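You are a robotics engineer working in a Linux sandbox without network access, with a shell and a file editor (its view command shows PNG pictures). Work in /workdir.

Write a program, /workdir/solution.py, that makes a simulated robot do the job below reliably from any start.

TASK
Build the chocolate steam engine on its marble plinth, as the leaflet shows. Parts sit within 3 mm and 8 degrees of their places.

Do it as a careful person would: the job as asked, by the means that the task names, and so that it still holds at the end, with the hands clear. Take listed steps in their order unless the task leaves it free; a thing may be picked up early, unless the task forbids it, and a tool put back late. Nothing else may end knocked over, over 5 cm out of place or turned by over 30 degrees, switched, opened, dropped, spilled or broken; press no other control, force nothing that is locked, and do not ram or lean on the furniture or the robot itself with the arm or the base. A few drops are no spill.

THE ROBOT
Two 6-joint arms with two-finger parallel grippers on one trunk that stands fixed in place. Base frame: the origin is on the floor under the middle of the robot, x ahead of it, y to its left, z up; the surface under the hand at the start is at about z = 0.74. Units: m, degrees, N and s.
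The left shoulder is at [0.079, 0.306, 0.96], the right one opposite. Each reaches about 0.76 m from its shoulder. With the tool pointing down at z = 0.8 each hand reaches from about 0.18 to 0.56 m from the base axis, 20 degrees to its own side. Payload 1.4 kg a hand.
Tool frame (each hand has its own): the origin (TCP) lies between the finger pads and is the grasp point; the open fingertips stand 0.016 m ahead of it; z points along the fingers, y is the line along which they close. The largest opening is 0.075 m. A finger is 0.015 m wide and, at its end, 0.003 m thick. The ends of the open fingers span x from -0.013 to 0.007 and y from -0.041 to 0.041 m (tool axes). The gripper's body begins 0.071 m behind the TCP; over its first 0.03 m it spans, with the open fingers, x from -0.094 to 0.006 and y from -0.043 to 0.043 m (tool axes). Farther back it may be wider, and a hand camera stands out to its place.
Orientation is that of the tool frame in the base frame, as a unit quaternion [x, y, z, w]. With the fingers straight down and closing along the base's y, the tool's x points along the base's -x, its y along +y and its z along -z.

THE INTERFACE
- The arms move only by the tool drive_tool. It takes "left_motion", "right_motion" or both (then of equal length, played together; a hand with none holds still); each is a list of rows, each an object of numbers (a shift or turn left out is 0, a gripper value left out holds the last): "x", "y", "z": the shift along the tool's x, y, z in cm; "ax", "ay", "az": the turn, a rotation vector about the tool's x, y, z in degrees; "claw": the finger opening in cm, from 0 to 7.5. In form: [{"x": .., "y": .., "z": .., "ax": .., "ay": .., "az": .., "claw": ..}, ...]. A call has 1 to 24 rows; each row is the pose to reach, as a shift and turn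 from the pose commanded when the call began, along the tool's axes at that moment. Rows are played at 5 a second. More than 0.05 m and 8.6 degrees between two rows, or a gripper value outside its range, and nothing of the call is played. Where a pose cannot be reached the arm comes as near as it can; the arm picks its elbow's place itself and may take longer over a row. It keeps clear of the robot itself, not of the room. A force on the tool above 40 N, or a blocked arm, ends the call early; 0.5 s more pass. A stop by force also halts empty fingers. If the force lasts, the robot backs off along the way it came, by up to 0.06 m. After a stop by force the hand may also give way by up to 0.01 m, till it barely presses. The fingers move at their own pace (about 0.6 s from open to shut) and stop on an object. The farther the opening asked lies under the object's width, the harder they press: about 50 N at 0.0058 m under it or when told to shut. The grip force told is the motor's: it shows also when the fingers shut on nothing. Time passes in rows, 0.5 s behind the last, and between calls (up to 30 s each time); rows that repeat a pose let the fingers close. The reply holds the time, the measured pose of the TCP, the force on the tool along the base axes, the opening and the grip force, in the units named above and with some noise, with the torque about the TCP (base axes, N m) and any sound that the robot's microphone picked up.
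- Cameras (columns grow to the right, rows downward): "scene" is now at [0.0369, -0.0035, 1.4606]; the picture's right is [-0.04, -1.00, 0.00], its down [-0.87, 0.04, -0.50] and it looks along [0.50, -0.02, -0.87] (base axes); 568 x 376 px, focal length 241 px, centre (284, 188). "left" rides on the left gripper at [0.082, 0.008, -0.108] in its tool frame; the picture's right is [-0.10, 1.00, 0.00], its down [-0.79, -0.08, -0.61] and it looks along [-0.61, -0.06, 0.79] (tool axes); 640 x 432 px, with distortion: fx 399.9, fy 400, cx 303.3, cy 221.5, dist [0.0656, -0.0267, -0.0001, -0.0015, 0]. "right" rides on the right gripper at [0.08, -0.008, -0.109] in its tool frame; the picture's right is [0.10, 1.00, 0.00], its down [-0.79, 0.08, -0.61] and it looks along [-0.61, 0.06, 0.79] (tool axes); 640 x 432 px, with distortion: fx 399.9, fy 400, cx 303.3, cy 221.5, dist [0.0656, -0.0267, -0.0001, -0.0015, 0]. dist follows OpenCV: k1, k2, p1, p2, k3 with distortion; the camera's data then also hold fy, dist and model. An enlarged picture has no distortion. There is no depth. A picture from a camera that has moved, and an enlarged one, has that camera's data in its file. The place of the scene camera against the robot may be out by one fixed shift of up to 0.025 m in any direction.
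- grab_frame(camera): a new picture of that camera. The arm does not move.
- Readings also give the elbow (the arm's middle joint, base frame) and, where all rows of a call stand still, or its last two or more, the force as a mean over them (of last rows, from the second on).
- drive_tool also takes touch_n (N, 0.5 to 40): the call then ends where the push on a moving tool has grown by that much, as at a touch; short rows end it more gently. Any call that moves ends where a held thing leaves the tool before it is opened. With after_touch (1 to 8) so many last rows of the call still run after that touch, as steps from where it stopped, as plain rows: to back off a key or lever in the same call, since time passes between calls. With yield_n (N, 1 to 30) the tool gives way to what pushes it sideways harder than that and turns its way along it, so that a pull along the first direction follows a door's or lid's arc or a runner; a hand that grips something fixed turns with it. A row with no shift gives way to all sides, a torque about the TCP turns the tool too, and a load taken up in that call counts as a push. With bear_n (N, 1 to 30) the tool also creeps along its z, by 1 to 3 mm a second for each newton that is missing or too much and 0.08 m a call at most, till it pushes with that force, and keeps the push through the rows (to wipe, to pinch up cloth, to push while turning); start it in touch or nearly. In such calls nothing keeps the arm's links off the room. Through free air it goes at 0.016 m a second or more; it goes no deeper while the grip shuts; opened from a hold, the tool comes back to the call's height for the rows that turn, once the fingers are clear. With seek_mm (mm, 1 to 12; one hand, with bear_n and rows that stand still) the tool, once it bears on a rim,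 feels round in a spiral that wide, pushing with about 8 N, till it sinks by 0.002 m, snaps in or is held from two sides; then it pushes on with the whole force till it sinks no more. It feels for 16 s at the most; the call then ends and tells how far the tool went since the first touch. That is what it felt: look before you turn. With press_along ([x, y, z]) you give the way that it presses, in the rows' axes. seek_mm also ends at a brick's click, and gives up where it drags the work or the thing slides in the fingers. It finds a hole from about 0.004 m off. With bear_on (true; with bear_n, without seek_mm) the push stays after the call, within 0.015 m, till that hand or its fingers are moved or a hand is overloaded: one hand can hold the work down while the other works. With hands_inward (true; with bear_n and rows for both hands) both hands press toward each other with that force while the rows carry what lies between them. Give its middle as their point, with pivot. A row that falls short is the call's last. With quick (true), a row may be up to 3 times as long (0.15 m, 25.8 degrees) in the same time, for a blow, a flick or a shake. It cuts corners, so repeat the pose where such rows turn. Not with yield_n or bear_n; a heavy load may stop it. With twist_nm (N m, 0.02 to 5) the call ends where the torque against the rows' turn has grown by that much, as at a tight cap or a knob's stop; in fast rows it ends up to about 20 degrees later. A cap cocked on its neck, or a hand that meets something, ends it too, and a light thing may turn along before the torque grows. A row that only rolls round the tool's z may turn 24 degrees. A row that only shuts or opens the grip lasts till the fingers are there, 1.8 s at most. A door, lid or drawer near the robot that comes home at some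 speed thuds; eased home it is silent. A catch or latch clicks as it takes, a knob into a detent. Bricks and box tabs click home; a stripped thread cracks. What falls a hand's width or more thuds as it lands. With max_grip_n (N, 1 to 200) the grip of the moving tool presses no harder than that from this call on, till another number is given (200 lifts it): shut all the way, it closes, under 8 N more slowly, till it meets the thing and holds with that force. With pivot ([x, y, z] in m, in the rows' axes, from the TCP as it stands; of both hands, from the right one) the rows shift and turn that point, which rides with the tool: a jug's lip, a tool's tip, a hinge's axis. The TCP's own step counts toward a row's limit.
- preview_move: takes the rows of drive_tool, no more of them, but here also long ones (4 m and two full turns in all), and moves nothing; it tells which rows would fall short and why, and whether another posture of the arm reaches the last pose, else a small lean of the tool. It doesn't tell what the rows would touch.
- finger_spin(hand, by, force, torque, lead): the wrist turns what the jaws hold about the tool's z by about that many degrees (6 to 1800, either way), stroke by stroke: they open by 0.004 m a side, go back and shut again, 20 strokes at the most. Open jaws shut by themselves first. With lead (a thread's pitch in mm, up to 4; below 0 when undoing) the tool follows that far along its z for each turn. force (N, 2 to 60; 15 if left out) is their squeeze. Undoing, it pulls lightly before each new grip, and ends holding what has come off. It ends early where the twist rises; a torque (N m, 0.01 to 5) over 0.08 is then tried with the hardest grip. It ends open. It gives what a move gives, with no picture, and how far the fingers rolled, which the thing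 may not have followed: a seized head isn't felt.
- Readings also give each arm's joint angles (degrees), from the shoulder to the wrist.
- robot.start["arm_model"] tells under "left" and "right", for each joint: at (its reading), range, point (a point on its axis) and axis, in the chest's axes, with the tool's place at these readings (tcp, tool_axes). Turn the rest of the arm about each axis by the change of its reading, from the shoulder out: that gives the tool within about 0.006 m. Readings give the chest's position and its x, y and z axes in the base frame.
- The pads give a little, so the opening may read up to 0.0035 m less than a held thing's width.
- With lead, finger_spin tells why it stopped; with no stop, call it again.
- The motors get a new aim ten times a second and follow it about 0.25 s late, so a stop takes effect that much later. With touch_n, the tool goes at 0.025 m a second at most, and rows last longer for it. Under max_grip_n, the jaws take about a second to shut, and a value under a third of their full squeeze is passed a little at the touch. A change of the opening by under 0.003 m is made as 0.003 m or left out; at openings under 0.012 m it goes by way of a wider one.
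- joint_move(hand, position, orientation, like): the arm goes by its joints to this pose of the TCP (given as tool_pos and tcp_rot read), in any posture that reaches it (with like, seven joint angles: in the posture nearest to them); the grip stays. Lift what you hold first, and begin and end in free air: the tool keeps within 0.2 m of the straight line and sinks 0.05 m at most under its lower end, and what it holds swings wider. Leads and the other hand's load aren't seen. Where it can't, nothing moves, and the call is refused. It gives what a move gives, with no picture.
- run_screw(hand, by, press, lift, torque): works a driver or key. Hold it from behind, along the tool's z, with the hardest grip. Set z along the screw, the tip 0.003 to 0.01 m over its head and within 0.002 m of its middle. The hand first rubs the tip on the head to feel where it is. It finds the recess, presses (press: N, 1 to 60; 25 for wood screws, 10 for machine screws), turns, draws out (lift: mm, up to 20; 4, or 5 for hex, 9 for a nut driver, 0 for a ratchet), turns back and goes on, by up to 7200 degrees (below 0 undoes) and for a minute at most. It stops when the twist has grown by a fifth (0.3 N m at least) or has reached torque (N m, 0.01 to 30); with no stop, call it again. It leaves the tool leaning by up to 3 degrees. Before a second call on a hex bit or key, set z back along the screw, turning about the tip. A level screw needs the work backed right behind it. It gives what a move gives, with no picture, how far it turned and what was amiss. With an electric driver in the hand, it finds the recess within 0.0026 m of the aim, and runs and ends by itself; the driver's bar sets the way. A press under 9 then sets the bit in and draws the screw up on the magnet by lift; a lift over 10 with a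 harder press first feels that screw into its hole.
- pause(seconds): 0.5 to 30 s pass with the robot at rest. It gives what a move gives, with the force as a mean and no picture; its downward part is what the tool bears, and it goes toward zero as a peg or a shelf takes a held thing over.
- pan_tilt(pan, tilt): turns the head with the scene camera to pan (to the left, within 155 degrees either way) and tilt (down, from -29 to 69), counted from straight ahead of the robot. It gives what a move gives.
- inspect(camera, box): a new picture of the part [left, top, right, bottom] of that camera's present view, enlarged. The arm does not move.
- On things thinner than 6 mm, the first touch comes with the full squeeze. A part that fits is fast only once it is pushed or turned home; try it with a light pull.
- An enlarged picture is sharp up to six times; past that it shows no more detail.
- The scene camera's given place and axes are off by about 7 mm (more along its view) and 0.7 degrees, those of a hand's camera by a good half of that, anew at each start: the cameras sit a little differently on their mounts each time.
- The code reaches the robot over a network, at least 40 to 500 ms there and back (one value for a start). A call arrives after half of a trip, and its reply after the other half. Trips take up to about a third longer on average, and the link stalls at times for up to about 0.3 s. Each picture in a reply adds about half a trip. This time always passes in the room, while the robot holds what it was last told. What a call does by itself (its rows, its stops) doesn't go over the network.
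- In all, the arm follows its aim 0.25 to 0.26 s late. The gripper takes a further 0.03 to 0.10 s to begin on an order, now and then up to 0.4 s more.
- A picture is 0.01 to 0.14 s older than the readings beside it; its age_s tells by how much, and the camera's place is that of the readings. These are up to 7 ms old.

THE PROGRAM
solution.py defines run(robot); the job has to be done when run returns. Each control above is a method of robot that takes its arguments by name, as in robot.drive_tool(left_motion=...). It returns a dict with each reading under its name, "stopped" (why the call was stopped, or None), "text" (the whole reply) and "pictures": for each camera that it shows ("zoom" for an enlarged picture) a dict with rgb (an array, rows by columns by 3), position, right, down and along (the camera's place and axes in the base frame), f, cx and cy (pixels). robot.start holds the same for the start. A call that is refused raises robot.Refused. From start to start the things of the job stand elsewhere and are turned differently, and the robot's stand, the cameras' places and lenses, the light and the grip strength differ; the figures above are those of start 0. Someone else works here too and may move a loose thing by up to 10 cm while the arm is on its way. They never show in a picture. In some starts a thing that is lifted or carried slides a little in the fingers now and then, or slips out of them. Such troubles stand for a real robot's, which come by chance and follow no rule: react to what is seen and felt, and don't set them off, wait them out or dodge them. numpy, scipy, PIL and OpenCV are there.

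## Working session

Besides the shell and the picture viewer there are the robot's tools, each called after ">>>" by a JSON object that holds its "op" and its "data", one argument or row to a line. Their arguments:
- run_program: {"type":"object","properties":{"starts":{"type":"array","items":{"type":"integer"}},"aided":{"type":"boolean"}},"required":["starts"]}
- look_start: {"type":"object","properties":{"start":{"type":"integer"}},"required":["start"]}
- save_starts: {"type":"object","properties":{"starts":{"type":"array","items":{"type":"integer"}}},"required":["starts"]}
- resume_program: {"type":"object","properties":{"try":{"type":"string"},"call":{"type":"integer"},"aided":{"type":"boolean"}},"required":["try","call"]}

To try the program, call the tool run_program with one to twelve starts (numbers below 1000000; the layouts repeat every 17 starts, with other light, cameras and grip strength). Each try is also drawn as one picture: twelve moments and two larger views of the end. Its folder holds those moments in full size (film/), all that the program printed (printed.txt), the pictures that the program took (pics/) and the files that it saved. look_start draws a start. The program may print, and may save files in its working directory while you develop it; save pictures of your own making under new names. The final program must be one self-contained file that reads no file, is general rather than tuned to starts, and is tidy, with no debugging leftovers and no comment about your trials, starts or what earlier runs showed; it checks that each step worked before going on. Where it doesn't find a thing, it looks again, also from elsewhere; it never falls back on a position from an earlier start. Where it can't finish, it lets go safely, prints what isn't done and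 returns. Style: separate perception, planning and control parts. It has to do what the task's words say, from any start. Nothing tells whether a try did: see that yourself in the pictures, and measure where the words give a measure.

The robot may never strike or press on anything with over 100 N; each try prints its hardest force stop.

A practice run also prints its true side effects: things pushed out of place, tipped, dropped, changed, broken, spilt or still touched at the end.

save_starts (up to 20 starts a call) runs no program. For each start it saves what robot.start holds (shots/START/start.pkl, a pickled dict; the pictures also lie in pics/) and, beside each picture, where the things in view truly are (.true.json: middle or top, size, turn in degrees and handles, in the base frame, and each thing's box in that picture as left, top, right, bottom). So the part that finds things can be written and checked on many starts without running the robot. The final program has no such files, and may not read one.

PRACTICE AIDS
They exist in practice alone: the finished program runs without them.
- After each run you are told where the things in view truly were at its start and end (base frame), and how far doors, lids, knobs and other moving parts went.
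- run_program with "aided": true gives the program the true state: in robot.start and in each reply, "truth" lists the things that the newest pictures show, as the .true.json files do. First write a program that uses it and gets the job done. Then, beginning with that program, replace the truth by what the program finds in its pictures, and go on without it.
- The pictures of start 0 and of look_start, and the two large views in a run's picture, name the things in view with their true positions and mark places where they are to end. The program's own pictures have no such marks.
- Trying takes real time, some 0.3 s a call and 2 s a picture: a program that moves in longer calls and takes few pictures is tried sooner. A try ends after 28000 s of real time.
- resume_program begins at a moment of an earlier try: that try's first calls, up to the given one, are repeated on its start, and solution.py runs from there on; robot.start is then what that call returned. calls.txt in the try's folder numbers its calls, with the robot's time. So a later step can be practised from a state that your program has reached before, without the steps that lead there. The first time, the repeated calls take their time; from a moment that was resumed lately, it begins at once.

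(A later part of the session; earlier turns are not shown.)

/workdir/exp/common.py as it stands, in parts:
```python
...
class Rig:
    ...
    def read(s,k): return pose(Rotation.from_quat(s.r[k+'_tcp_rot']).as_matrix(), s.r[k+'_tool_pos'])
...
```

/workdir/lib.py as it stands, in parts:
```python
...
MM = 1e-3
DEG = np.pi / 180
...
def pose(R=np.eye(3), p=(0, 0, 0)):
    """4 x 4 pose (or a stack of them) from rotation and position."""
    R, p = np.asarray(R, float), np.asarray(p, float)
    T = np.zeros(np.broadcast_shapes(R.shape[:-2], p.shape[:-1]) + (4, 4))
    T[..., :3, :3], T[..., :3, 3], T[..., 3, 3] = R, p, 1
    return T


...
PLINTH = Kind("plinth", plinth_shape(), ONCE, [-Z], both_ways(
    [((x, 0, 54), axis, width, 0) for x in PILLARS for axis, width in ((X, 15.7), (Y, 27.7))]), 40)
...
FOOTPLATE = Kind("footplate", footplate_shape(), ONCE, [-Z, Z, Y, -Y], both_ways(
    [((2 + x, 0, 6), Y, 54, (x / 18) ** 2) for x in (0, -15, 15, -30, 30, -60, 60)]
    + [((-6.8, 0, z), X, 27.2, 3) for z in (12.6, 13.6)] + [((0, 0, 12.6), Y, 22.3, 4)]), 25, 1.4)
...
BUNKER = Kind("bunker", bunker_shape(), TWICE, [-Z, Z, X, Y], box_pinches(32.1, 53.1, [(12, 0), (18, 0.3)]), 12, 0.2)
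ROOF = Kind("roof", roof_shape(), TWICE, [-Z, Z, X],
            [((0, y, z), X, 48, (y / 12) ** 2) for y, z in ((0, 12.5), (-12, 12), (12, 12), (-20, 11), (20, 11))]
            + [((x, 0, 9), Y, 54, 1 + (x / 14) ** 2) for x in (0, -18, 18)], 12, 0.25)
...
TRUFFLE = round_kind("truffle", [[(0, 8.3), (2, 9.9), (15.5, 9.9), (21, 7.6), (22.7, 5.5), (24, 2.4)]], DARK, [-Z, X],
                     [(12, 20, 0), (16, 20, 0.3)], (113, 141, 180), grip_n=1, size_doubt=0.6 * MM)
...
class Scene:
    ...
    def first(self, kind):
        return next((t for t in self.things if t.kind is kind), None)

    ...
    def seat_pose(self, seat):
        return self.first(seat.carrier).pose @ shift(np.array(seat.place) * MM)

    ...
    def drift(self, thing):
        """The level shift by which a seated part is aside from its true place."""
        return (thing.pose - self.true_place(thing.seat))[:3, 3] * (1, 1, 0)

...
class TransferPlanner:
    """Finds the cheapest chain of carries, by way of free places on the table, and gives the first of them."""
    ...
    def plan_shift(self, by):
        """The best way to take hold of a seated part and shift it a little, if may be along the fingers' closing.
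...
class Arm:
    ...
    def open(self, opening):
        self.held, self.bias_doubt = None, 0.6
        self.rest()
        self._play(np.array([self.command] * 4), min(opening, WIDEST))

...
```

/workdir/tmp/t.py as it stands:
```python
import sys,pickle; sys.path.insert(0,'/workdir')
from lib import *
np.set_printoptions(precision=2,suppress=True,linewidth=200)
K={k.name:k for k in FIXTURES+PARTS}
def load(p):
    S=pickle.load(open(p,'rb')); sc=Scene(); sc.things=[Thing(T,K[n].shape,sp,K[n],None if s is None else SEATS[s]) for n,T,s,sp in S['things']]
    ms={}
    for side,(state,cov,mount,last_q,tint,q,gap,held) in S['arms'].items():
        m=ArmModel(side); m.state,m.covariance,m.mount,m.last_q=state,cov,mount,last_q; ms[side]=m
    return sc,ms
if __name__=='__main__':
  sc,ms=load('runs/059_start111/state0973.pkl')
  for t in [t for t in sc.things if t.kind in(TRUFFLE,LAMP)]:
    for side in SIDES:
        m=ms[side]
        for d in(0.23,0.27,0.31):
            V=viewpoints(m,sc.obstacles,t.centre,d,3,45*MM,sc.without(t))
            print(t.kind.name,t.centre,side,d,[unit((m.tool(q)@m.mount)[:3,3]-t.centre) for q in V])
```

```bash
cd /workdir && for d in runs/05[3-9]* runs/06[0-5]*; do [ -f $d/log.txt ] || continue; echo "$(basename $d) $(grep DRIFTS $d/log.txt | sed 's/.*DRIFTS//; s/whe [0-9.]* //g' | cut -c1-110) | $(grep -E "STRAIGHTEN|SLIDE truffle" $d/log.txt | grep truffle | cut -c8-70 | tr '\n' ';')"; done
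```

```text
057_start106  foo 0.5 boi 1.7 bun 0.7 cab 0.6 lam 0.8 fun 1.7 ste 2.1 san 1.7 tru 1.8 | 
058_start107  foo 0.7 boi 0.6 bun 0.8 cab 0.8 lam 1.3 fun 0.8 ste 1.0 san 0.9 tru 0.8 tru 1.5 roo 0.9 | 
059_start110  foo 0.8 boi 2.2 bun 0.7 cab 0.6 lam 0.6 fun 1.4 ste 2.0 san 2.3 tru 0.5 tru 0.9 roo 0.4 | 
059_start111  foo 0.4 boi 0.7 bun 0.7 cab 1.3 lam 0.7 fun 1.0 ste 0.8 san 0.5 tru 0.9 tru 1.3 roo 1.9 | STRAIGHTEN truffle [-2.5 1.6 0.] 2.9;SLIDE truffle left cost 5.9 w20+10 (479,195,852) 0v yaw-128;STRAIGHTENED truffle [0.3 0.1 -0.] 1.8;
059_start112  foo 0.6 boi 1.3 bun 0.8 cab 0.9 lam 1.0 fun 1.3 ste 1.0 san 1.3 tru 0.8 tru 1.2 roo 1.4 | STRAIGHTEN truffle [2.7 -0.8 0.] 2.8;SLIDE truffle right cost 7.3 w20+10 (462,-41,851) 5v yaw102;STRAIGHTENED truffle [1.7 -0.2 0.] 1.9;STRAIGHTEN truffle [2.5 -2.2 0.] 3.3;SLIDE truffle left cost 13.2 w20+10 (455,-42,850) 25v yaw27;STRAIGHTENED truffle [-0.1 1.1 -0.] 1.1;
059_start113  foo 0.4 boi 0.2 bun 0.9 cab 0.8 lam 0.9 fun 0.4 ste 0.9 san 0.3 tru 1.6 tru 1.3 roo 0.6 | STRAIGHTEN truffle [2.5 0.8 0.] 2.7;SLIDE truffle left cost 8.0 w20+10 (367,72,852) 5v yaw103;STRAIGHTENED truffle [0.7 -0. 0.] 1.1;
059_start114  foo 0.5 boi 0.7 bun 1.4 cab 1.0 lam 1.0 fun 1.6 ste 1.2 san 1.6 tru 1.0 tru 0.7 roo 0.9 | 
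059_start115  foo 1.0 boi 1.4 bun 1.2 cab 1.2 lam 0.8 fun 1.3 ste 1.1 san 1.1 tru 1.6 tru 1.8 roo 1.8 | STRAIGHTEN truffle [2.8 0.1 -0.] 2.8;SLIDE truffle left cost 8.4 w20+10 (472,64,852) 5v yaw-139;STRAIGHTENED truffle [1.8 0.1 -0.] 1.8;
059_start116  foo 0.0 boi 1.2 bun 1.9 cab 0.3 lam 0.6 fun 1.2 ste 1.6 san 1.2 tru 2.3 tru 1.2 roo 0.9 | STRAIGHTEN truffle [2.4 -1.6 0.] 2.8;SLIDE truffle left cost 8.9 w20+10 (480,64,852) 5v yaw45;STRAIGHTENED truffle [-0.9 -0.4 -0.] 1.0;
059_start117  foo 0.7 boi 1.1 bun 0.3 cab 0.4 lam 1.3 fun 1.2 ste 1.3 san 0.8 tru 2.1 tru 0.9 roo 1.2 | STRAIGHTEN truffle [2.6 -1.4 0.] 3.0;SLIDE truffle right cost 11.5 w20+5 (537,-137,851) 5v yaw86;STRAIGHTENED truffle [1.9 1. -0.] 2.2;
060_start118  foo 0.3 boi 1.3 bun 1.1 cab 1.2 | 
060_start119  foo 0.1 bun 1.3 | 
060_start120  foo 0.7 boi 0.8 bun 0.8 cab 1.1 lam 1.5 fun 1.3 ste 1.1 san 0.7 tru 1.7 tru 1.3 roo 1.6 | STRAIGHTEN truffle [-2.5 1. 0.] 2.7;SLIDE truffle left cost 9.0 w20+10 (430,108,851) 5v yaw133;STRAIGHTENED truffle [-0.3 -0.7 0.] 0.8;
060_start121  foo 1.2 boi 1.5 bun 1.5 cab 1.5 lam 1.7 fun 0.9 ste 1.0 san 1.4 tru 1.1 tru 1.0 roo 2.0 | STRAIGHTEN truffle [-0.4 -3.1 -0.] 3.2;SLIDE truffle left cost 6.3 w20+10 (474,182,852) 1v yaw-89;STRAIGHTENED truffle [0.6 -1.1 -0.] 1.3;
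060_start122  foo 1.0 boi 1.0 bun 1.1 cab 0.9 lam 0.9 fun 1.8 ste 1.0 san 1.0 tru 1.3 | 
060_start123  foo 0.6 boi 1.1 bun 1.3 cab 0.7 lam 0.9 fun 1.2 ste 1.0 san 1.7 tru 1.9 tru 3.9 roo 0.6 | STRAIGHTEN truffle [2.7 1.1 -0.] 2.9;SLIDE truffle None;STRAIGHTENED truffle [2.2 1.1 -0.] 2.4;STRAIGHTEN truffle [2.2 1.9 -0.] 2.9;SLIDE truffle None;STRAIGHTENED truffle [2.1 1.9 -0.] 2.9;STRAIGHTEN truffle [2. 2.5 -0.] 3.2;SLIDE truffle None;STRAIGHTENED truffle [2.2 2.2 -0.] 3.1;
060_start124  foo 0.5 boi 0.5 bun 0.6 cab 0.7 lam 1.2 fun 0.5 ste 0.9 san 0.8 tru 1.6 tru 2.1 roo 1.8 | 
060_start125  foo 0.6 boi 1.0 bun 0.6 cab 0.8 lam 0.8 fun 0.8 ste 1.3 san 1.8 tru 1.3 tru 1.1 roo 1.6 | 
061_start118  foo 0.7 boi 1.1 bun 1.1 cab 1.2 lam 1.0 fun 1.7 ste 1.2 san 1.1 tru 1.5 tru 2.0 roo 1.4 | 
062_start122  foo 0.8 boi 0.8 bun 0.7 cab 1.0 lam 0.7 fun 0.7 ste 1.0 san 0.5 tru 1.0 tru 1.3 roo 1.7 | 
063_start119  foo 0.4 boi 1.6 bun 1.0 cab 0.8 lam 0.9 fun 1.5 ste 1.2 san 1.0 tru 0.7 tru 0.8 roo 1.0 | 
064_start126  foo 0.8 boi 0.8 bun 0.8 cab 1.4 lam 1.0 fun 1.2 ste 0.9 san 0.9 tru 0.8 tru 1.4 roo 2.1 | 
064_start127  foo 0.9 boi 1.4 bun 0.7 cab 0.7 lam 1.0 fun 1.0 ste 1.7 san 1.9 tru 1.2 tru 1.6 roo 0.7 | 
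064_start128  foo 0.4 boi 1.4 bun 1.0 cab 0.4 lam 1.1 fun 1.4 ste 1.1 san 0.7 tru 2.6 | STRAIGHTEN truffle [-1.7 1.8 -0.] 2.5;SLIDE truffle left cost 8.7 w20+10 (474,184,851) 10v yaw-129;STRAIGHTEN truffle [2.1 1.3 -0.] 2.5;SLIDE truffle left cost 5.3 w20+10 (478,182,852) 0v yaw-159;
064_start129  foo 0.2 boi 0.7 bun 0.5 | 
064_start130  foo 0.4 boi 0.7 bun 1.2 cab 0.6 lam 0.5 fun 0.7 ste 1.1 san 1.1 tru 1.5 tru 0.9 roo 0.7 | STRAIGHTEN truffle [-2.1 1.2 -0.] 2.5;SLIDE truffle left cost 12.4 w20+10 (350,83,851) 20v yaw14;STRAIGHTENED truffle [-0.1 0.4 -0.] 0.8;
064_start131  foo 0.5 boi 0.5 bun 0.8 cab 0.4 lam 1.3 fun 1.0 ste 0.3 san 0.6 tru 0.8 tru 1.2 roo 1.0 | 
064_start135  foo 1.2 boi 0.9 bun 1.4 cab 1.2 lam 1.1 fun 1.5 ste 1.8 san 0.9 tru 1.3 tru 0.9 roo 1.7 | STRAIGHTEN truffle [-1.8 0.4 -0.] 3.0;SLIDE truffle left cost 9.3 w20+5 (445,77,851) 15v yaw30;STRAIGHTENED truffle [-0.3 0.2 -0.] 1.6;
064_start138  foo 0.4 boi 0.8 bun 0.8 cab 1.0 lam 0.7 fun 0.9 ste 0.4 san 1.1 tru 1.2 tru 1.9 roo 1.5 | 
065_start140  foo 0.9 boi 0.9 bun 1.0 cab 0.5 lam 1.2 fun 1.1 ste 1.5 san 1.5 tru 0.7 tru 1.4 roo 0.8 | 
065_start142  foo 0.1 boi 1.5 bun 0.2 cab 1.3 lam 1.0 fun 1.1 ste 1.5 san 1.7 tru 0.4 tru 0.2 roo 1.8 | 
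065_start143  foo 0.9 boi 1.4 bun 1.5 cab 1.8 lam 1.0 fun 1.7 ste 2.0 san 1.3 tru 2.8 tru 2.5 roo 2.5 | STRAIGHTEN truffle [1.7 2. -0.] 2.6;SLIDE truffle left cost 14.0 w20+10 (564,84,850) 30v yaw-91;STRAIGHTENED truffle [1.4 1. -0.] 1.7;STRAIGHTEN truffle [1.9 2.1 -0.] 2.9;SLIDE truffle None;STRAIGHTENED truffle [2.2 2.4 -0.] 3.3;STRAIGHTEN truffle [1.8 1.8 -0.] 2.6;SLIDE truffle None;STRAIGHTENED truffle [2.1 2. -0.] 2.9;STRAIGHTEN truffle [2.2 2.4 -0.] 3.3;SLIDE truffle None;STRAIGHTENED truffle [2. 2.5 -0.] 3.2;
065_start145  foo 0.6 boi 0.7 bun 0.9 cab 0.8 lam 0.9 fun 0.5 ste 0.6 san 1.2 tru 1.8 tru 1.7 roo 1.5 | 
065_start146  foo 1.3 boi 1.0 bun 1.0 cab 1.0 lam 1.8 fun 0.9 ste 0.6 san 0.8 tru 1.9 tru 0.8 roo 1.4 | 
065_start151  foo 0.3 boi 1.2 bun 0.9 cab 0.6 lam 1.3 fun 1.3 ste 1.2 san 1.7 tru 1.5 tru 0.7 roo 1.2 | 
065_start153  foo 0.3 boi 1.7 bun 1.4 cab 1.5 lam 2.3 fun 2.2 ste 1.7 san 1.8 tru 1.4 tru 1.3 roo 2.0 | STRAIGHTEN truffle [2.5 0.4 -0.] 2.7;SLIDE truffle right cost 8.9 w20+10 (501,-156,851) 0v yaw127;STRAIGHTENED truffle [1. 0.3 -0.] 1.4;
065_start155  foo 0.6 boi 0.9 bun 1.2 cab 0.9 lam 1.3 fun 0.9 ste 1.0 san 0.8 tru 2.1 tru 1.4 roo 0.5 | 
```

```bash
cd /workdir && cat > tmp/u.py <<'E'
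import glob,pickle
__name__='x'; exec(open('tmp/t.py').read())
rows=[]
for d in sorted(glob.glob('runs/059*')+glob.glob('runs/06[0-5]*')):
    S=sorted(glob.glob(d+'/state*.pkl'))
    if not S: continue
    try: sc,ms=load(S[-1])
    except Exception as e: continue
    P=sc.first(PLINTH).pose[:3,:3].T
    T=[t for t in sc.things if t.seat and t.kind is TRUFFLE]
    if len(T)<2: continue
    b=sc.first(BUNKER); f=sc.first(FOOTPLATE)
    r=[*(P@sc.drift(f))[:2]*1e3,*(P@sc.drift(b))[:2]*1e3]
    for t in T: r+=[*(P@(t.pose-sc.seat_pose(t.seat))[:3,3])[:2]*1e3]
    for t in T: r+=[*(P@sc.drift(t))[:2]*1e3]
    rows.append(r); print(d[5:],np.round(r,1))
rows=np.array(rows); print(rows.mean(0).round(2)); print(rows.std(0).round(2))
E
python3 -c "exec(open('tmp/u.py').read())" 2>&1 | tail -45
```

```text
059_start110 [ 1.2 -0.   0.3 -0.5 -0.9  0.7 -0.2  0.4 -0.6  0.2  0.1 -0.1]
059_start112 [-0.1  1.2  0.6  2.3 -1.4 -0.6  0.3 -1.2 -0.8  1.7  0.8  1.1]
059_start113 [-0.4  0.4  0.2  0.2 -0.4  0.7  0.6  0.3 -0.1  1.   0.7  0.6]
059_start114 [-0.3  0.6 -0.7  0.9  0.4 -0.5  0.6 -0.  -0.3  0.4 -0.2  0.9]
059_start115 [ 0.9 -0.6  1.2 -0.7 -1.5 -0.7  0.5  0.8 -0.5 -1.4  1.8  0.1]
059_start116 [-0.3 -0.2 -0.8 -1.  -1.4  0.9  0.3  1.1 -2.2 -0.2 -0.5  0.1]
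059_start117 [ 0.  -0.8  1.1 -0.1 -1.4 -0.9  0.5  1.2 -0.2 -1.1  1.4  1. ]
060_start120 [-0.1  0.3 -0.5  0.1 -0.7 -0.3 -1.2 -0.5 -1.3 -0.1 -1.4 -0.3]
060_start121 [ 1.2  0.2  0.2 -1.7 -0.   0.7  0.5  1.1  0.7 -1.   0.4 -0.5]
060_start123 [-0.2  0.4  0.5  1.3  1.5  1.  -0.8  0.8  2.2  2.2 -0.3  2. ]
060_start124 [-0.2 -0.1  0.1 -0.5 -2.2 -0.7 -0.6 -0.6 -2.1 -1.3 -0.3 -1.2]
060_start125 [-0.2  0.  -0.1 -0.2 -0.3  1.2 -0.4 -0.1 -0.5  1.1 -0.4 -0.2]
061_start118 [ 0.1  0.7  0.9  0.9  0.2 -0.8 -0.8  1.   1.   0.   0.   1.9]
062_start122 [-0.2 -0.1  0.   0.3 -2.  -0.7 -0.5 -1.2 -1.8 -0.4 -0.5 -0.9]
063_start119 [-0.  -0.1  0.4  0.2  0.3 -1.  -1.5 -0.   0.8 -0.9 -1.2  0.1]
064_start126 [-0.3  0.2  0.4 -0.   1.6  0.6  0.1 -1.1  2.   0.6  0.5 -1. ]
064_start127 [ 1.2  0.3  0.7  0.  -1.  -0.3 -1.3  0.9 -0.3 -0.3 -0.6  1. ]
064_start130 [-0.3  0.2 -0.3  0.7  0.2  0.6  0.4 -0.6 -0.   1.3  0.1  0.1]
064_start131 [ 0.1  0.2 -0.3  0.3  0.1 -0.3  0.5  0.2 -0.1  0.1  0.1  0.6]
064_start135 [ 1.1  0.6  1.5 -0.1 -0.7  0.2 -2.2  0.1  0.7  0.2 -0.6  0. ]
064_start138 [-0.1  0.1 -0.2 -0.9 -1.1 -0.9  1.  -0.3 -0.9 -1.8  0.5 -1.1]
065_start140 [-0.2  1.  -0.8  0.5  1.5 -0.3  0.2  0.1  0.7  0.3 -0.6  0.7]
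065_start142 [-0.4 -0.4  0.1 -0.2 -0.1 -0.  -0.9 -0.6  0.1 -0.3 -0.9 -0.9]
065_start143 [0.6 0.7 0.5 1.3 1.2 1.  1.2 0.7 1.7 2.3 1.7 1.9]
065_start145 [ 1.2 -0.4 -0.   0.6 -1.2  1.  -1.7  0.3 -1.3  1.6 -1.7  0.8]
065_start146 [ 1.1 -0.1  1.5  0.4 -1.5  0.  -1.9 -0.2  0.1  0.4 -0.5  0.2]
065_start151 [-0.4 -0.  -0.4  1.1  0.1 -0.3  1.3  1.  -0.2  0.7  0.8  2. ]
065_start153 [ 0.2  0.1  0.8  1.1 -0.3  0.1 -0.3 -0.6  0.6  1.2  0.3  0.5]
065_start155 [ 0.4  0.1  0.9 -1.   1.2  0.7 -0.4  0.7  1.9 -0.2  0.6 -0.2]
[ 0.19  0.14  0.27  0.19 -0.34  0.04 -0.23  0.13 -0.02  0.22  0.01  0.31]
[0.57 0.44 0.63 0.83 1.04 0.69 0.92 0.72 1.13 1.03 0.84 0.93]
```

```bash
cd /workdir && for r in 060_start123 065_start143; do echo == $r; grep -E "STRAIGHTEN|SLIDE|SEATED.*(truffle|bunker|roof)|INSPECT|PLAN truffle|LOWERED|PLAN roof in" runs/$r/log.txt | awk -F'[][]' '$2>500' | cut -c1-130 | tail -32; ls runs/$r/state* | tail -12 | sed 's/.*state//' | tr '\n' ' '; done; ls exp; cat exp/resume.py 2>/dev/null | head -40; cat tmp/t.py
```

```text
== 060_start123
[ 695] LOWERED True [-0.6 -0.1 0.5] 0.4
[ 755] LOWERED True [0.8 -0. -0.5] 2.3
[ 836] LOWERED True [-0.1 -0.6 0.4] 0.2
[ 896] LOWERED True [-0.5 -0.2 0.8] 0.4
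[ 902] PLAN truffle (518,178,740) 0^ yaw0 -> l cost 5.3/1 w20 seat12 (661,154,852) 30v yaw-71 from (517,174,764) 30v yaw75 0s
[ 922] PLAN truffle in hand -> l cost 4.4/0 w20 seat12 (661,153,851) 30v yaw-71 0s
[ 960] LOWERED True [1. -0.5 -0.6] 0.2
[ 975] SEATED True truffle [1.7 0.5 0.] 0.1
[ 975] STRAIGHTEN truffle [2.7 1.1 -0.] 2.9
[ 983] SLIDE truffle None
[ 983] STRAIGHTENED truffle [2.2 1.1 -0.] 2.4
[ 983] PLAN truffle (566,-256,746) 1^ yaw0 -> r cost 14.2/0 w20 table (440,14,761) 5v yaw135 from (565,-256,767) 4v yaw-75 4s
[1004] PLAN truffle in hand -> r cost 13.5/0 w20 table (441,13,761) 5v yaw120 3s
[1024] PLAN truffle (441,14,740) 1^ yaw-165 -> l cost 11.6/2 w20 seat11 (678,148,851) 45v yaw125 from (436,21,766) 45v yaw119 1s
[1048] PLAN truffle in hand -> l cost 7.7/0 w20 seat11 (678,148,853) 45v yaw125 0s
[1081] LOWERED True [-0.5 -0.6 0.9] 0.7
[1091] SEATED True truffle [-0.6 1. -0.] 0.0
[1091] STRAIGHTEN truffle [2.2 1.9 -0.] 2.9
[1100] SLIDE truffle None
[1100] STRAIGHTENED truffle [2.1 1.9 -0.] 2.9
[1124] PLAN roof in hand -> l cost 7.5/0 w48 seat13 (636,117,877) 46v yaw157 0s
[1139] LOWERED True [0. 0.3 0.2] 0.9
[1145] SEATED True roof [-0.1 -0.6 0.3] 0.6
[1145] INSPECT
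[1172] SEATED True truffle [1. 1.2 -0.] 0.1
[1175] SEATED True truffle [0.6 0.4 -0.] 0.2
[1175] STRAIGHTEN truffle [2. 2.5 -0.] 3.2
[1184] SLIDE truffle None
[1184] STRAIGHTENED truffle [2.2 2.2 -0.] 3.1
[1184] INSPECT
[1207] SEATED True truffle [1.4 1.1 0.] 0.2
[1225] SEATED True truffle [-0.9 0.7 -0.1] 0.1
0922.pkl 0975.pkl 0983.pkl 1004.pkl 1024.pkl 1048.pkl 1091.pkl 1100.pkl 1124.pkl 1145.pkl 1175.pkl 1184.pkl == 065_start143
[1282] SLIDE truffle None
[1282] STRAIGHTENED truffle [2.2 2.4 -0.] 3.3
[1282] STRAIGHTEN truffle [1.8 1.8 -0.] 2.6
[1291] SLIDE truffle None
[1291] STRAIGHTENED truffle [2.1 2. -0.] 2.9
[1313] PLAN roof in hand -> l cost 8.9/0 w55 table (431,355,757) 51v yaw176 2s
[1361] PLAN roof in hand -> l cost 0.9/0 w48 seat13 (525,58,887) 30v yaw104 0s
[1376] LOWERED True [-0.2 0.8 0.9] 0.7
[1382] SEATED True roof [0.9 0.3 0.3] 0.6
[1382] INSPECT
[1416] SEATED True truffle [1.5 1. 0.] 0.2
[1432] SEATED True truffle [1. 0.5 -0.] 0.1
[1432] STRAIGHTEN roof [1.7 1.8 -0.] 2.4
[1441] SLIDE roof left cost 3.7 w48+10 (526,61,885) 30v yaw104
[1470] SEATED True roof [0.7 0.6 0.3] 0.3
[1470] STRAIGHTENED roof [1.8 1.8 -0.] 2.5
[1470] INSPECT
[1503] SEATED True truffle [0.2 1.1 0.3] 0.5
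[1519] SEATED True truffle [0.3 1.2 -0.1] 0.2
[1519] STRAIGHTEN truffle [2.2 2.4 -0.] 3.3
[1528] SLIDE truffle None
[1528] STRAIGHTENED truffle [2. 2.5 -0.] 3.2
[1528] INSPECT
[1554] SEATED True truffle [1.1 0.8 0.] 0.3
[1571] SEATED True truffle [0.8 0.7 -0.] 0.1
[1571] STRAIGHTEN roof [1.8 2.6 -0.] 3.2
[1580] SLIDE roof left cost 4.2 w48+10 (526,61,885) 30v yaw104
[1607] SEATED True roof [0.9 -0.5 0.3] 0.9
[1607] STRAIGHTENED roof [2. 1.1 -0.] 2.2
[1607] INSPECT
[1641] SEATED True truffle [0.8 0.2 0.] 0.3
[1657] SEATED True truffle [0.4 1. -0.1] 0.2
1282.pkl 1291.pkl 1313.pkl 1338.pkl 1361.pkl 1382.pkl 1432.pkl 1470.pkl 1519.pkl 1528.pkl 1571.pkl 1607.pkl common.py
creep.py
dbg.py
dragtest.py
e1.py
e2.py
e3.py
e4.py
e5.py
e6.py
e7.py
e_knock.py
e_stop.py
few.py
joints.py
resume.py
resume_fresh.py
resume_rec.py
swing_dbg.py
swing_force.py
swing_meas.py
swing_test.py
# ---- development add-on: go on from a saved state
Rig.frame_size=lambda self,c: np.array((568,376) if c=='scene' else (640,432))
_K={k.name:k for k in FIXTURES+PARTS}
@wrap(Builder,'__init__')
def _(old,self,robot):
    robot.start=dict(robot.pause(seconds=0.5)); old(self,robot)
    S=min((pickle.load(open(p,'rb')) for p in open('/workdir/tmp/resume.txt').read().split()),key=lambda S:sum(np.abs(S['arms'][k][5]-self.arms[k].q).sum() for k in SIDES))
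    self.scene.things=[Thing(T,_K[n].shape,sp,_K[n],None if s is None else SEATS[s]) for n,T,s,sp in S['things']]
    for side,(state,cov,mount,last_q,tint,q,gap,held) in S['arms'].items():
        a=self.arms[side]; m=a.model; m.state,m.covariance,m.mount,m.last_q,m.mount_measured,a.tint,a.bias_doubt=state,cov,mount,last_q,True,tint,0.9
        a.command_known=False; a.regain_command()
        if held: a.hold(Held(held[1],_K[held[0]].shape,kind=_K[held[0]],anchor=held[1],width=max(held[2]+MM,20*MM*(held[0]=='truffle'))))
    self.failures,self.active,self.uncalibrated,self.sited=S['failures'],self.arms.get(S['active']),[],True
    if self.active: self.origin=self.active.tool@self.active.held.pose if self.active.held else None
    Watcher.measure_hand=lambda *a:True
    rec=Builder.recover; first=[1]
    Builder.recover=lambda s,t: first.pop() if first else rec(s,t)
    self.inspected=not self.scene.missing(self.watcher.not_in_hand())
import sys,pickle; sys.path.insert(0,'/workdir')
from lib import *
np.set_printoptions(precision=2,suppress=True,linewidth=200)
K={k.name:k for k in FIXTURES+PARTS}
def load(p):
    S=pickle.load(open(p,'rb')); sc=Scene(); sc.things=[Thing(T,K[n].shape,sp,K[n],None if s is None else SEATS[s]) for n,T,s,sp in S['things']]
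    ms={}
    for side,(state,cov,mount,last_q,tint,q,gap,held) in S['arms'].items():
        m=ArmModel(side); m.state,m.covariance,m.mount,m.last_q=state,cov,mount,last_q; ms[side]=m
    return sc,ms
if __name__=='__main__':
  sc,ms=load('runs/059_start111/state0973.pkl')
  for t in [t for t in sc.things if t.kind in(TRUFFLE,LAMP)]:
    for side in SIDES:
        m=ms[side]
        for d in(0.23,0.27,0.31):
            V=viewpoints(m,sc.obstacles,t.centre,d,3,45*MM,sc.without(t))
            print(t.kind.name,t.centre,side,d,[unit((m.tool(q)@m.mount)[:3,3]-t.centre) for q in V])
```

```bash
cd /workdir && sed -n 150,200p exp/dbg.py; cat exp/few.py; cat exp/resume_fresh.py; head -3 runs/071_start176/calls.txt | cut -c1-300; grep -n "max_grip" runs/071_start176/calls.txt | cut -c1-160 | tail -12; sed -n 175,326p src/70_control.py
```

```text
    off=np.array(a['centre'])-car.centre; want=apply(sc.seat_pose(seat),seat.kind.shape.centre); b=_true(seat.kind,believed+off)
    if not b: return ''
    R=sc.first(PLINTH).pose[:3,:3].T
    return f"TRUE {seat.kind.name} {R@(np.array(b['centre'])-off-want)*1e3} t{b['tilt']} believed {R@(believed-want)*1e3}"
_SEAT=[None]
@wrap(Builder,'fit')
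def _(old,self,arm,seat,g): _SEAT[0]=seat; return old(self,arm,seat,g)
@wrap(Builder,'lower')
def _(old,self,arm,goal,entry):
    r=old(self,arm,goal,entry)
    if _truth(): log('HELD',true_offset(_SEAT[0],apply(arm.tool,arm.held.centre)))
    return r
@wrap(Watcher,'sits')
def _(old,self,arm,t,seat,*a):
    r=old(self,arm,t,seat,*a)
    if _truth(): log('LEFT',true_offset(seat,t.centre))
    return r
MOST_TROUBLES = 12
# ---- development add-on: go on afresh, with the wheelsets seated
Rig.frame_size=lambda self,c: np.array((568,376) if c=='scene' else (640,432))
@wrap(Builder,'__init__')
def _(old,self,robot):
    robot.start=dict(robot.pause(seconds=0.5)); old(self,robot); self.sited=True
    for a in self.arms.values(): a.command_known=False; a.regain_command()
@wrap(Watcher,'survey')
def _(old,self):
    first=not self.scene.first(PLINTH); old(self)
    if first:
        self.scene.things=[t for t in self.scene.things if t.kind is not WHEELSET]
        for s in STEPS[0]: self.scene.things.append(Thing(self.scene.seat_pose(s),WHEELSET.shape,SEATED_SPREAD,WHEELSET,s))
1 1.3 s pause
2 1.8 s inspect
3 2.7 s inspect
            self.bias_doubt = max(self.bias_doubt / (1 + self.bias_doubt), 0.25)

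    def _follow(self, q, stride, opening=None, **options):
        """Go through these joint readings by at most stride a row, easing in and out."""
        poses = forward(self.side, q)
        distance, angle = pose_gap(poses[:-1], poses[1:])
        turn = np.maximum(angle, 1.3 * np.abs(np.diff(q[:, :3], axis=0)).max(1))
        progress = np.r_[0, np.cumsum(np.maximum(distance / stride, turn / (7 * DEG)) + 1e-9)]
        rows = int(np.ceil(progress[-1])) + 2
        weights = np.minimum(np.minimum(np.arange(rows) + 1, rows - np.arange(rows)), 2)
        marks = progress[-1] * np.cumsum(weights) / weights.sum()
        along = np.stack([np.interp(marks, progress, joint) for joint in q.T], 1)
        for part in np.array_split(along, -(-rows // 23)):
            self._drive(np.vstack([part, part[-1]]), opening, **options)

    def balls(self, opening):
        balls = hand_balls(opening)
        if self.held:
            carried = part_balls(self.held.shape)
            balls = np.vstack([balls, np.column_stack([apply(self.held.pose, carried[:, :3]), carried[:, 3]])])
        return balls

    def travel(self, goal, opening=None, margin=35 * MM):
        """Go to the joint readings goal on a way that is clear of everything, and set the empty fingers.

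        These move only once they are clear of things. They come to an opening exactly only from some way off, and
        with no limit on their force.
        """
        goal = within_limits(goal, 1.5 * DEG)
        way = free_way(self.model, self.q, goal, self.balls(max(self.gap, opening or 0)), self.scene.obstacles, margin)
        if way is None:
            raise Trouble(f"there is no free way for the {self.side} arm")
        if opening is not None and (last := last_astride(self.model.tool(way), self.gap, opening, self.scene.things)):
            self._follow(way[:last + 1], 20 * MM)
            way = way[last:]
        self._follow(way, (30 if self.held else 40) * MM, opening, **({"max_grip_n": FULL_GRIP_N} if opening else {}))
        if opening and abs(self.gap - opening) > 0.4 * MM:
            for gap in (opening + 2 * JAW_STEP, opening):
                self._play(np.array([self.command] * 4), min(gap, WIDEST))
            if self.presses:
                raise Trouble(f"something is caught in the {self.side} hand")

    def line(self, goal, stride=10 * MM, **options):
        """Go straight to a true pose."""
        self._follow(np.vstack([self.q, self._joints(blend(self.tool, goal, np.arange(1, 9) / 8))]), stride, **options)

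    def miss(self, goal, point=PAD):
        """How far a point given in the tool frame is from where the goal has it, and the turn that is left."""
        return apply(goal, point) - apply(self.tool, point), pose_gap(self.tool, goal)[1]

    def settle(self, goal, across, up, point=PAD, turn=0.8 * DEG, tries=3):
        """Make up for the joints' friction and sag, till the tool is that near to a true pose; tells whether it is."""
        for attempt in range(tries + 1):
            offset, angle = self.miss(goal, point)
            if np.linalg.norm(offset[:2]) < across and abs(offset[2]) < up and angle < turn:
                return True
            if attempt >= 2 and np.linalg.norm(offset) > 7.5 * MM:
                raise Trouble(f"the {self.side} arm doesn't get where it should")
            if attempt < tries:
                self._drive(self._joints(blend(self.tool, goal, [0.5, 1]))[[0, 1, 1, 1]])
        return False

    def creep(self, goal, point):
        """Go straight down to a true pose, in steps too short to press hard on anything; tells whether it got there."""
        count = int(pose_gap(self.tool, goal)[0] / (4 * MM)) + 1
        for step in blend(self.tool, goal, np.arange(1, count + 1) / count):
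            self.line(step, 5 * MM, free=False, touch_n=GUARD_N)
            if self.miss(step, point)[0][2] < -6 * MM:
                return False
        return True

    def haul(self, goal):
        """Drag what the fingers hold or bear on toward a true pose, and make up for how far it lags."""
        bias = self.bias.copy()
        for _ in range(2):
            self.line(goal, 5 * MM)
        self.bias = bias

    def bear(self, load):
        """Stay in place, pulling the held part straight up with that many newtons; below 0 that presses it down."""
        self.load = load
        self._drive(np.array([self.q] * 4), free=False)

    def press(self, force):
        """Press the held part straight down with about that force, and ease off by what the joints have given."""
        before, weight = self.reading, self.load
        self.bear(-force)
        self.load = weight
        self._play(np.array([moved(self.reading, np.clip((before - self.reading)[2, 3], 0, 2 * MM) * Z)] * 3))

    def hold(self, part):
        """Take note of the part between the shut fingers, and take up its weight."""
        self.held, self.held_gap, self.load = part, self.gap, part.kind.weight_n

    def rest(self):
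        """Stop pushing, even against the joints' friction, which the fingers shake off as they move."""
        self.load = 0.0
        self._play(np.array([self.reading] * 2))

    def open(self, opening):
        self.held, self.bias_doubt = None, 0.6
        self.rest()
        self._play(np.array([self.command] * 4), min(opening, WIDEST))

    def close(self, force, stop=0.0):
        """Shut the fingers with at most that force, and no farther than to that gap; tells whether they press.

        A part may seem to slip as it settles between the pads.
        """
        self.rest()
        with contextlib.suppress(Slip):
            self._play(np.array([self.command] * 2), stop, max_grip_n=force)
        self.rig.call("pause", seconds=0.5)
        self.bias_doubt = 0.7
        return self.presses

    def pinch(self, force, width):
        """Close on a soft part, which one step of the jaws too many would crush; tells whether they hold it.

        They are told to stop just inside its width and, if that is not enough, start again to end 1 mm deeper.
        """
        steps = int((self.gap - width + MOST_SQUEEZE) / JAW_STEP)
        for _ in range(5):
            if self.close(force, self.gap - steps * JAW_STEP):
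                return True
            if self.gap < width - JAW_STEP:
                break
            steps = 2
            self._play(np.array([self.command] * 2), self.gap + steps * JAW_STEP - 1 * MM, max_grip_n=FULL_GRIP_N)
        return False

    def view(self, focus=None, bare=False):
        """What the hand camera sees, in finer detail round the focus; bare leaves the hand itself in the picture."""
        self.rig.call("pause", seconds=0.5)
        whole = self.rig.picture(self.side, [0, 0, *self.rig.frame_size(self.side)])
        camera = self.model.camera(self.q)
        local = apply(inv(camera.pose), self.tool[:3, 3] if focus is None else focus)
        pixel = local[:2] / max(local[2], 0.05) * whole["f"] + (whole["cx"], whole["cy"])
        rgb, f, centre = stitch(whole, [self.rig.enlarged(self.side, pixel, self.ZOOM)], self.ZOOM)
        if bare:
            tints = [table_tint(rgb)] + [self.tint] * (self.tint is not None)
            self.tint = max(tints, key=lambda tint: tint[1] - tint[0])
            return View(rgb, f, centre, Body(self.model.mount), self.tint)
        to_camera = inv(self.model.mount)
        riders = [Body(to_camera, shape) for shape in finger_shapes(self.gap)]
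        if self.held:
            riders.append(Body(to_camera @ self.held.pose, self.held.shape))
        return View(rgb, f, centre, camera, self.tint, riders)
```

```bash
cd /workdir && cat > tmp/u.py <<'E'
import glob,pickle,time
__name__='x'; exec(open('tmp/t.py').read())
for d in sorted(glob.glob('runs/059*')+glob.glob('runs/06[0-5]*')):
    S=sorted(glob.glob(d+'/state*.pkl'))
    if not S: continue
    sc,ms=load(S[-1])
    T=[t for t in sc.things if t.seat and t.kind is TRUFFLE]
    if len(T)<2: continue
    P=sc.first(PLINTH); by=P.pose[:3,:3]@np.array([1.4,1.4,0])*MM
    out=f'{d[5:]} plinth {P.pose[:2,3]} yaw {np.arctan2(P.pose[1,0],P.pose[0,0])/DEG:5.0f}'
    roof=sc.first(ROOF)
    for stage in ('roof','no roof'):
        if stage=='no roof' and roof: sc.things.remove(roof)
        out+=f' | {stage}:'
        for t in T+[sc.first(BUNKER)]:
            p=TransferPlanner(sc,list(ms.values()),t,[]).plan_shift(by)
            out+=f' {t.kind.name[0]} {p.cost if p else np.inf:4.1f}'
    print(out,flush=True)
E
time python3 -c "exec(open('tmp/u.py').read())" 2>&1 | tail -45; grep -n "def seated_after" -A8 src/56_scene.py; grep -n "def is_covered" -A8 src/56_scene.py
```

```text
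Still running in the background as job /tmp/bash_jobs.1000/01cae6b2b97d (pid 23445).
```

```bash
cat /tmp/bash_jobs.1000/01cae6b2b97d/stdout; ps aux --sort=-%cpu | head -4 | cut -c1-150; free -m
```

```text
USER       PID %CPU %MEM    VSZ   RSS TTY      STAT START   TIME COMMAND
root         1  0.5  0.3  69012 16232 ?        S<Ll Dec29  10:42 /process_api --firecracker-init --addr 0.0.0.0:2024 --max-ws-buffer-size 32768 --bloc
               total        used        free      shared  buff/cache   available
Mem:            3984         537        3276          13         490        3447
Swap:              0           0           0
```

```bash
cd /workdir; pkill -INT -f "tmp/u.py"; sleep 2; cat /tmp/bash_jobs.1000/01cae6b2b97d/stdout | cut -c1-170
```

```text
059_start115 plinth [0.39 0.06] yaw    -4 | roof: t  inf t  inf b  inf | no roof: t  9.4 t  7.7 b 11.5
059_start116 plinth [0.5  0.15] yaw   -90 | roof: t  inf t  9.5 b 11.4 | no roof: t  inf t  5.9 b 11.4
059_start117 plinth [ 0.53 -0.05] yaw   -94 | roof: t 12.4 t 10.9 b  8.8 | no roof: t 10.9 t  9.6 b  8.8
060_start120 plinth [0.35 0.12] yaw    -1 | roof: t  inf t  inf b 11.0 | no roof: t  7.2 t  8.9 b  7.6
060_start121 plinth [0.49 0.1 ] yaw    93 | roof: t  inf t 14.3 b  7.4 | no roof: t 11.0 t  6.8 b  7.4
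060_start123 plinth [0.64 0.07] yaw    66 | roof: t  inf t  inf b  inf | no roof: t  inf t  inf b  inf
060_start124 plinth [ 0.5  -0.04] yaw   -92 | roof: t  inf t 13.9 b  6.2 | no roof: t  inf t 12.0 b  6.2
060_start125 plinth [0.48 0.07] yaw    -6 | roof: t  inf t  inf b  inf | no roof: t 14.8 t  inf b  inf
061_start118 plinth [0.52 0.07] yaw   152 | roof: t 11.9 t 14.6 b  inf | no roof: t  7.4 t 10.0 b 11.2
062_start122 plinth [0.4  0.14] yaw     8 | roof: t  inf t  inf b  inf | no roof: t  8.0 t  6.6 b  8.5
063_start119 plinth [ 0.5  -0.07] yaw   -99 | roof: t 14.1 t 13.6 b 10.5 | no roof: t 10.8 t 10.3 b 10.5
064_start126 plinth [0.5  0.04] yaw    13 | roof: t  inf t  inf b  inf | no roof: t  inf t  inf b  inf
064_start127 plinth [0.39 0.22] yaw    -5 | roof: t  inf t  inf b  8.3 | no roof: t  9.1 t  6.4 b  5.7
064_start130 plinth [0.4  0.14] yaw  -122 | roof: t  9.7 t  9.0 b 10.4 | no roof: t  6.8 t  7.5 b 10.4
064_start131 plinth [0.37 0.15] yaw   -96 | roof: t 10.0 t 11.8 b  8.6 | no roof: t  6.8 t  7.2 b  8.6
064_start135 plinth [0.52 0.05] yaw   151 | roof: t  inf t  inf b 10.7 | no roof: t  8.3 t 12.5 b  8.9
064_start138 plinth [0.49 0.1 ] yaw    92 | roof: t  inf t 12.7 b  9.1 | no roof: t 11.3 t  6.3 b  8.6
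065_start140 plinth [0.63 0.07] yaw    65 | roof: t  inf t  inf b  inf | no roof: t  inf t  inf b  inf
065_start142 plinth [0.38 0.04] yaw    -5 | roof: t 13.9 t  inf b  inf | no roof: t  9.1 t 12.1 b  inf
065_start143 plinth [0.49 0.04] yaw    14 | roof: t  inf t  inf b  inf | no roof: t  inf t  inf b  inf
Traceback (most recent call last):
  File "<string>", line 1, in <module>
    exec(open('tmp/u.py').read())
    ~~~~^^^^^^^^^^^^^^^^^^^^^^^^^
  File "<string>", line 16, in <module>
  File "/workdir/lib.py", line 2040, in plan_shift
    return self._solve(self._source(), None, [Station(self, moved(self.thing.pose, by), seat=seat)], most=15)
           ~~~~~~~~~~~^^^^^^^^^^^^^^^^^^^^^^^^^^^^^^^^^^^^^^^^^^^^^^^^^^^^^^^^^^^^^^^^^^^^^^^^^^^^^^^^^^^^^^^
  File "/workdir/lib.py", line 1983, in _solve
    station.check(arm, priority)
    ~~~~~~~~~~~~~^^^^^^^^^^^^^^^
  File "/workdir/lib.py", line 1832, in check
    self.cost[arm, g, s] = np.maximum(self.real_costs(arm, g, self.tools(g, s)), self.cost[arm, g, s])
                                      ~~~~~~~~~~~~~~~^^^^^^^^^^^^^^^^^^^^^^^^^^
  File "/workdir/lib.py", line 1858, in real_costs
    room = clearance(poses[:, these], balls, bodies, wanted, bodies is planner.boards).min(0)
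           ~~~~~~~~~^^^^^^^^^^^^^^^^^^^^^^^^^^^^^^^^^^^^^^^^^^^^^^^^^^^^^^^^^^^^^^^^^^
  File "/workdir/lib.py", line 1664, in clearance
    distance = body.shape.distance(apply(inv(body.pose), flat), limit)
  File "/workdir/lib.py", line 280, in distance
    to_faces = (points[index] @ piece.normals.T - piece.offsets).max(1, initial=-1.0)
KeyboardInterrupt
100:    def seated_after(self, thing):
101-        """The parts that sit in the seats of later steps than this seated one."""
102-        later = list(itertools.dropwhile(lambda step: thing.seat not in step, STEPS))[1:]
103-        return [t for t in self.things if any(t.seat in step for step in later)]
104-
105-    def in_line_with_engine(self, thing, eye):
106-        """Whether what seems, from there, to be this thing on the table might as well lie on top of the engine."""
107-        top, sight = max(t.corners[:, 2].max() for t in self.engine()) + 30 * MM, np.linspace(thing.centre, eye, 100)
108-        return floor_height(sight[sight[:, 2] < top], [self.first(PLINTH)]).max(initial=0) > TABLE_Z
95:    def is_covered(self, thing):
96-        """Whether a part of a later step sits on this seated one."""
97-        return any(t.seat and (t.seat.carrier is thing.kind or (thing.kind, t.kind) == (WHEELSET, FOOTPLATE))
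98-                   for t in self.things)
99-
100-    def seated_after(self, thing):
101-        """The parts that sit in the seats of later steps than this seated one."""
102-        later = list(itertools.dropwhile(lambda step: thing.seat not in step, STEPS))[1:]
103-        return [t for t in self.things if any(t.seat in step for step in later)]
```

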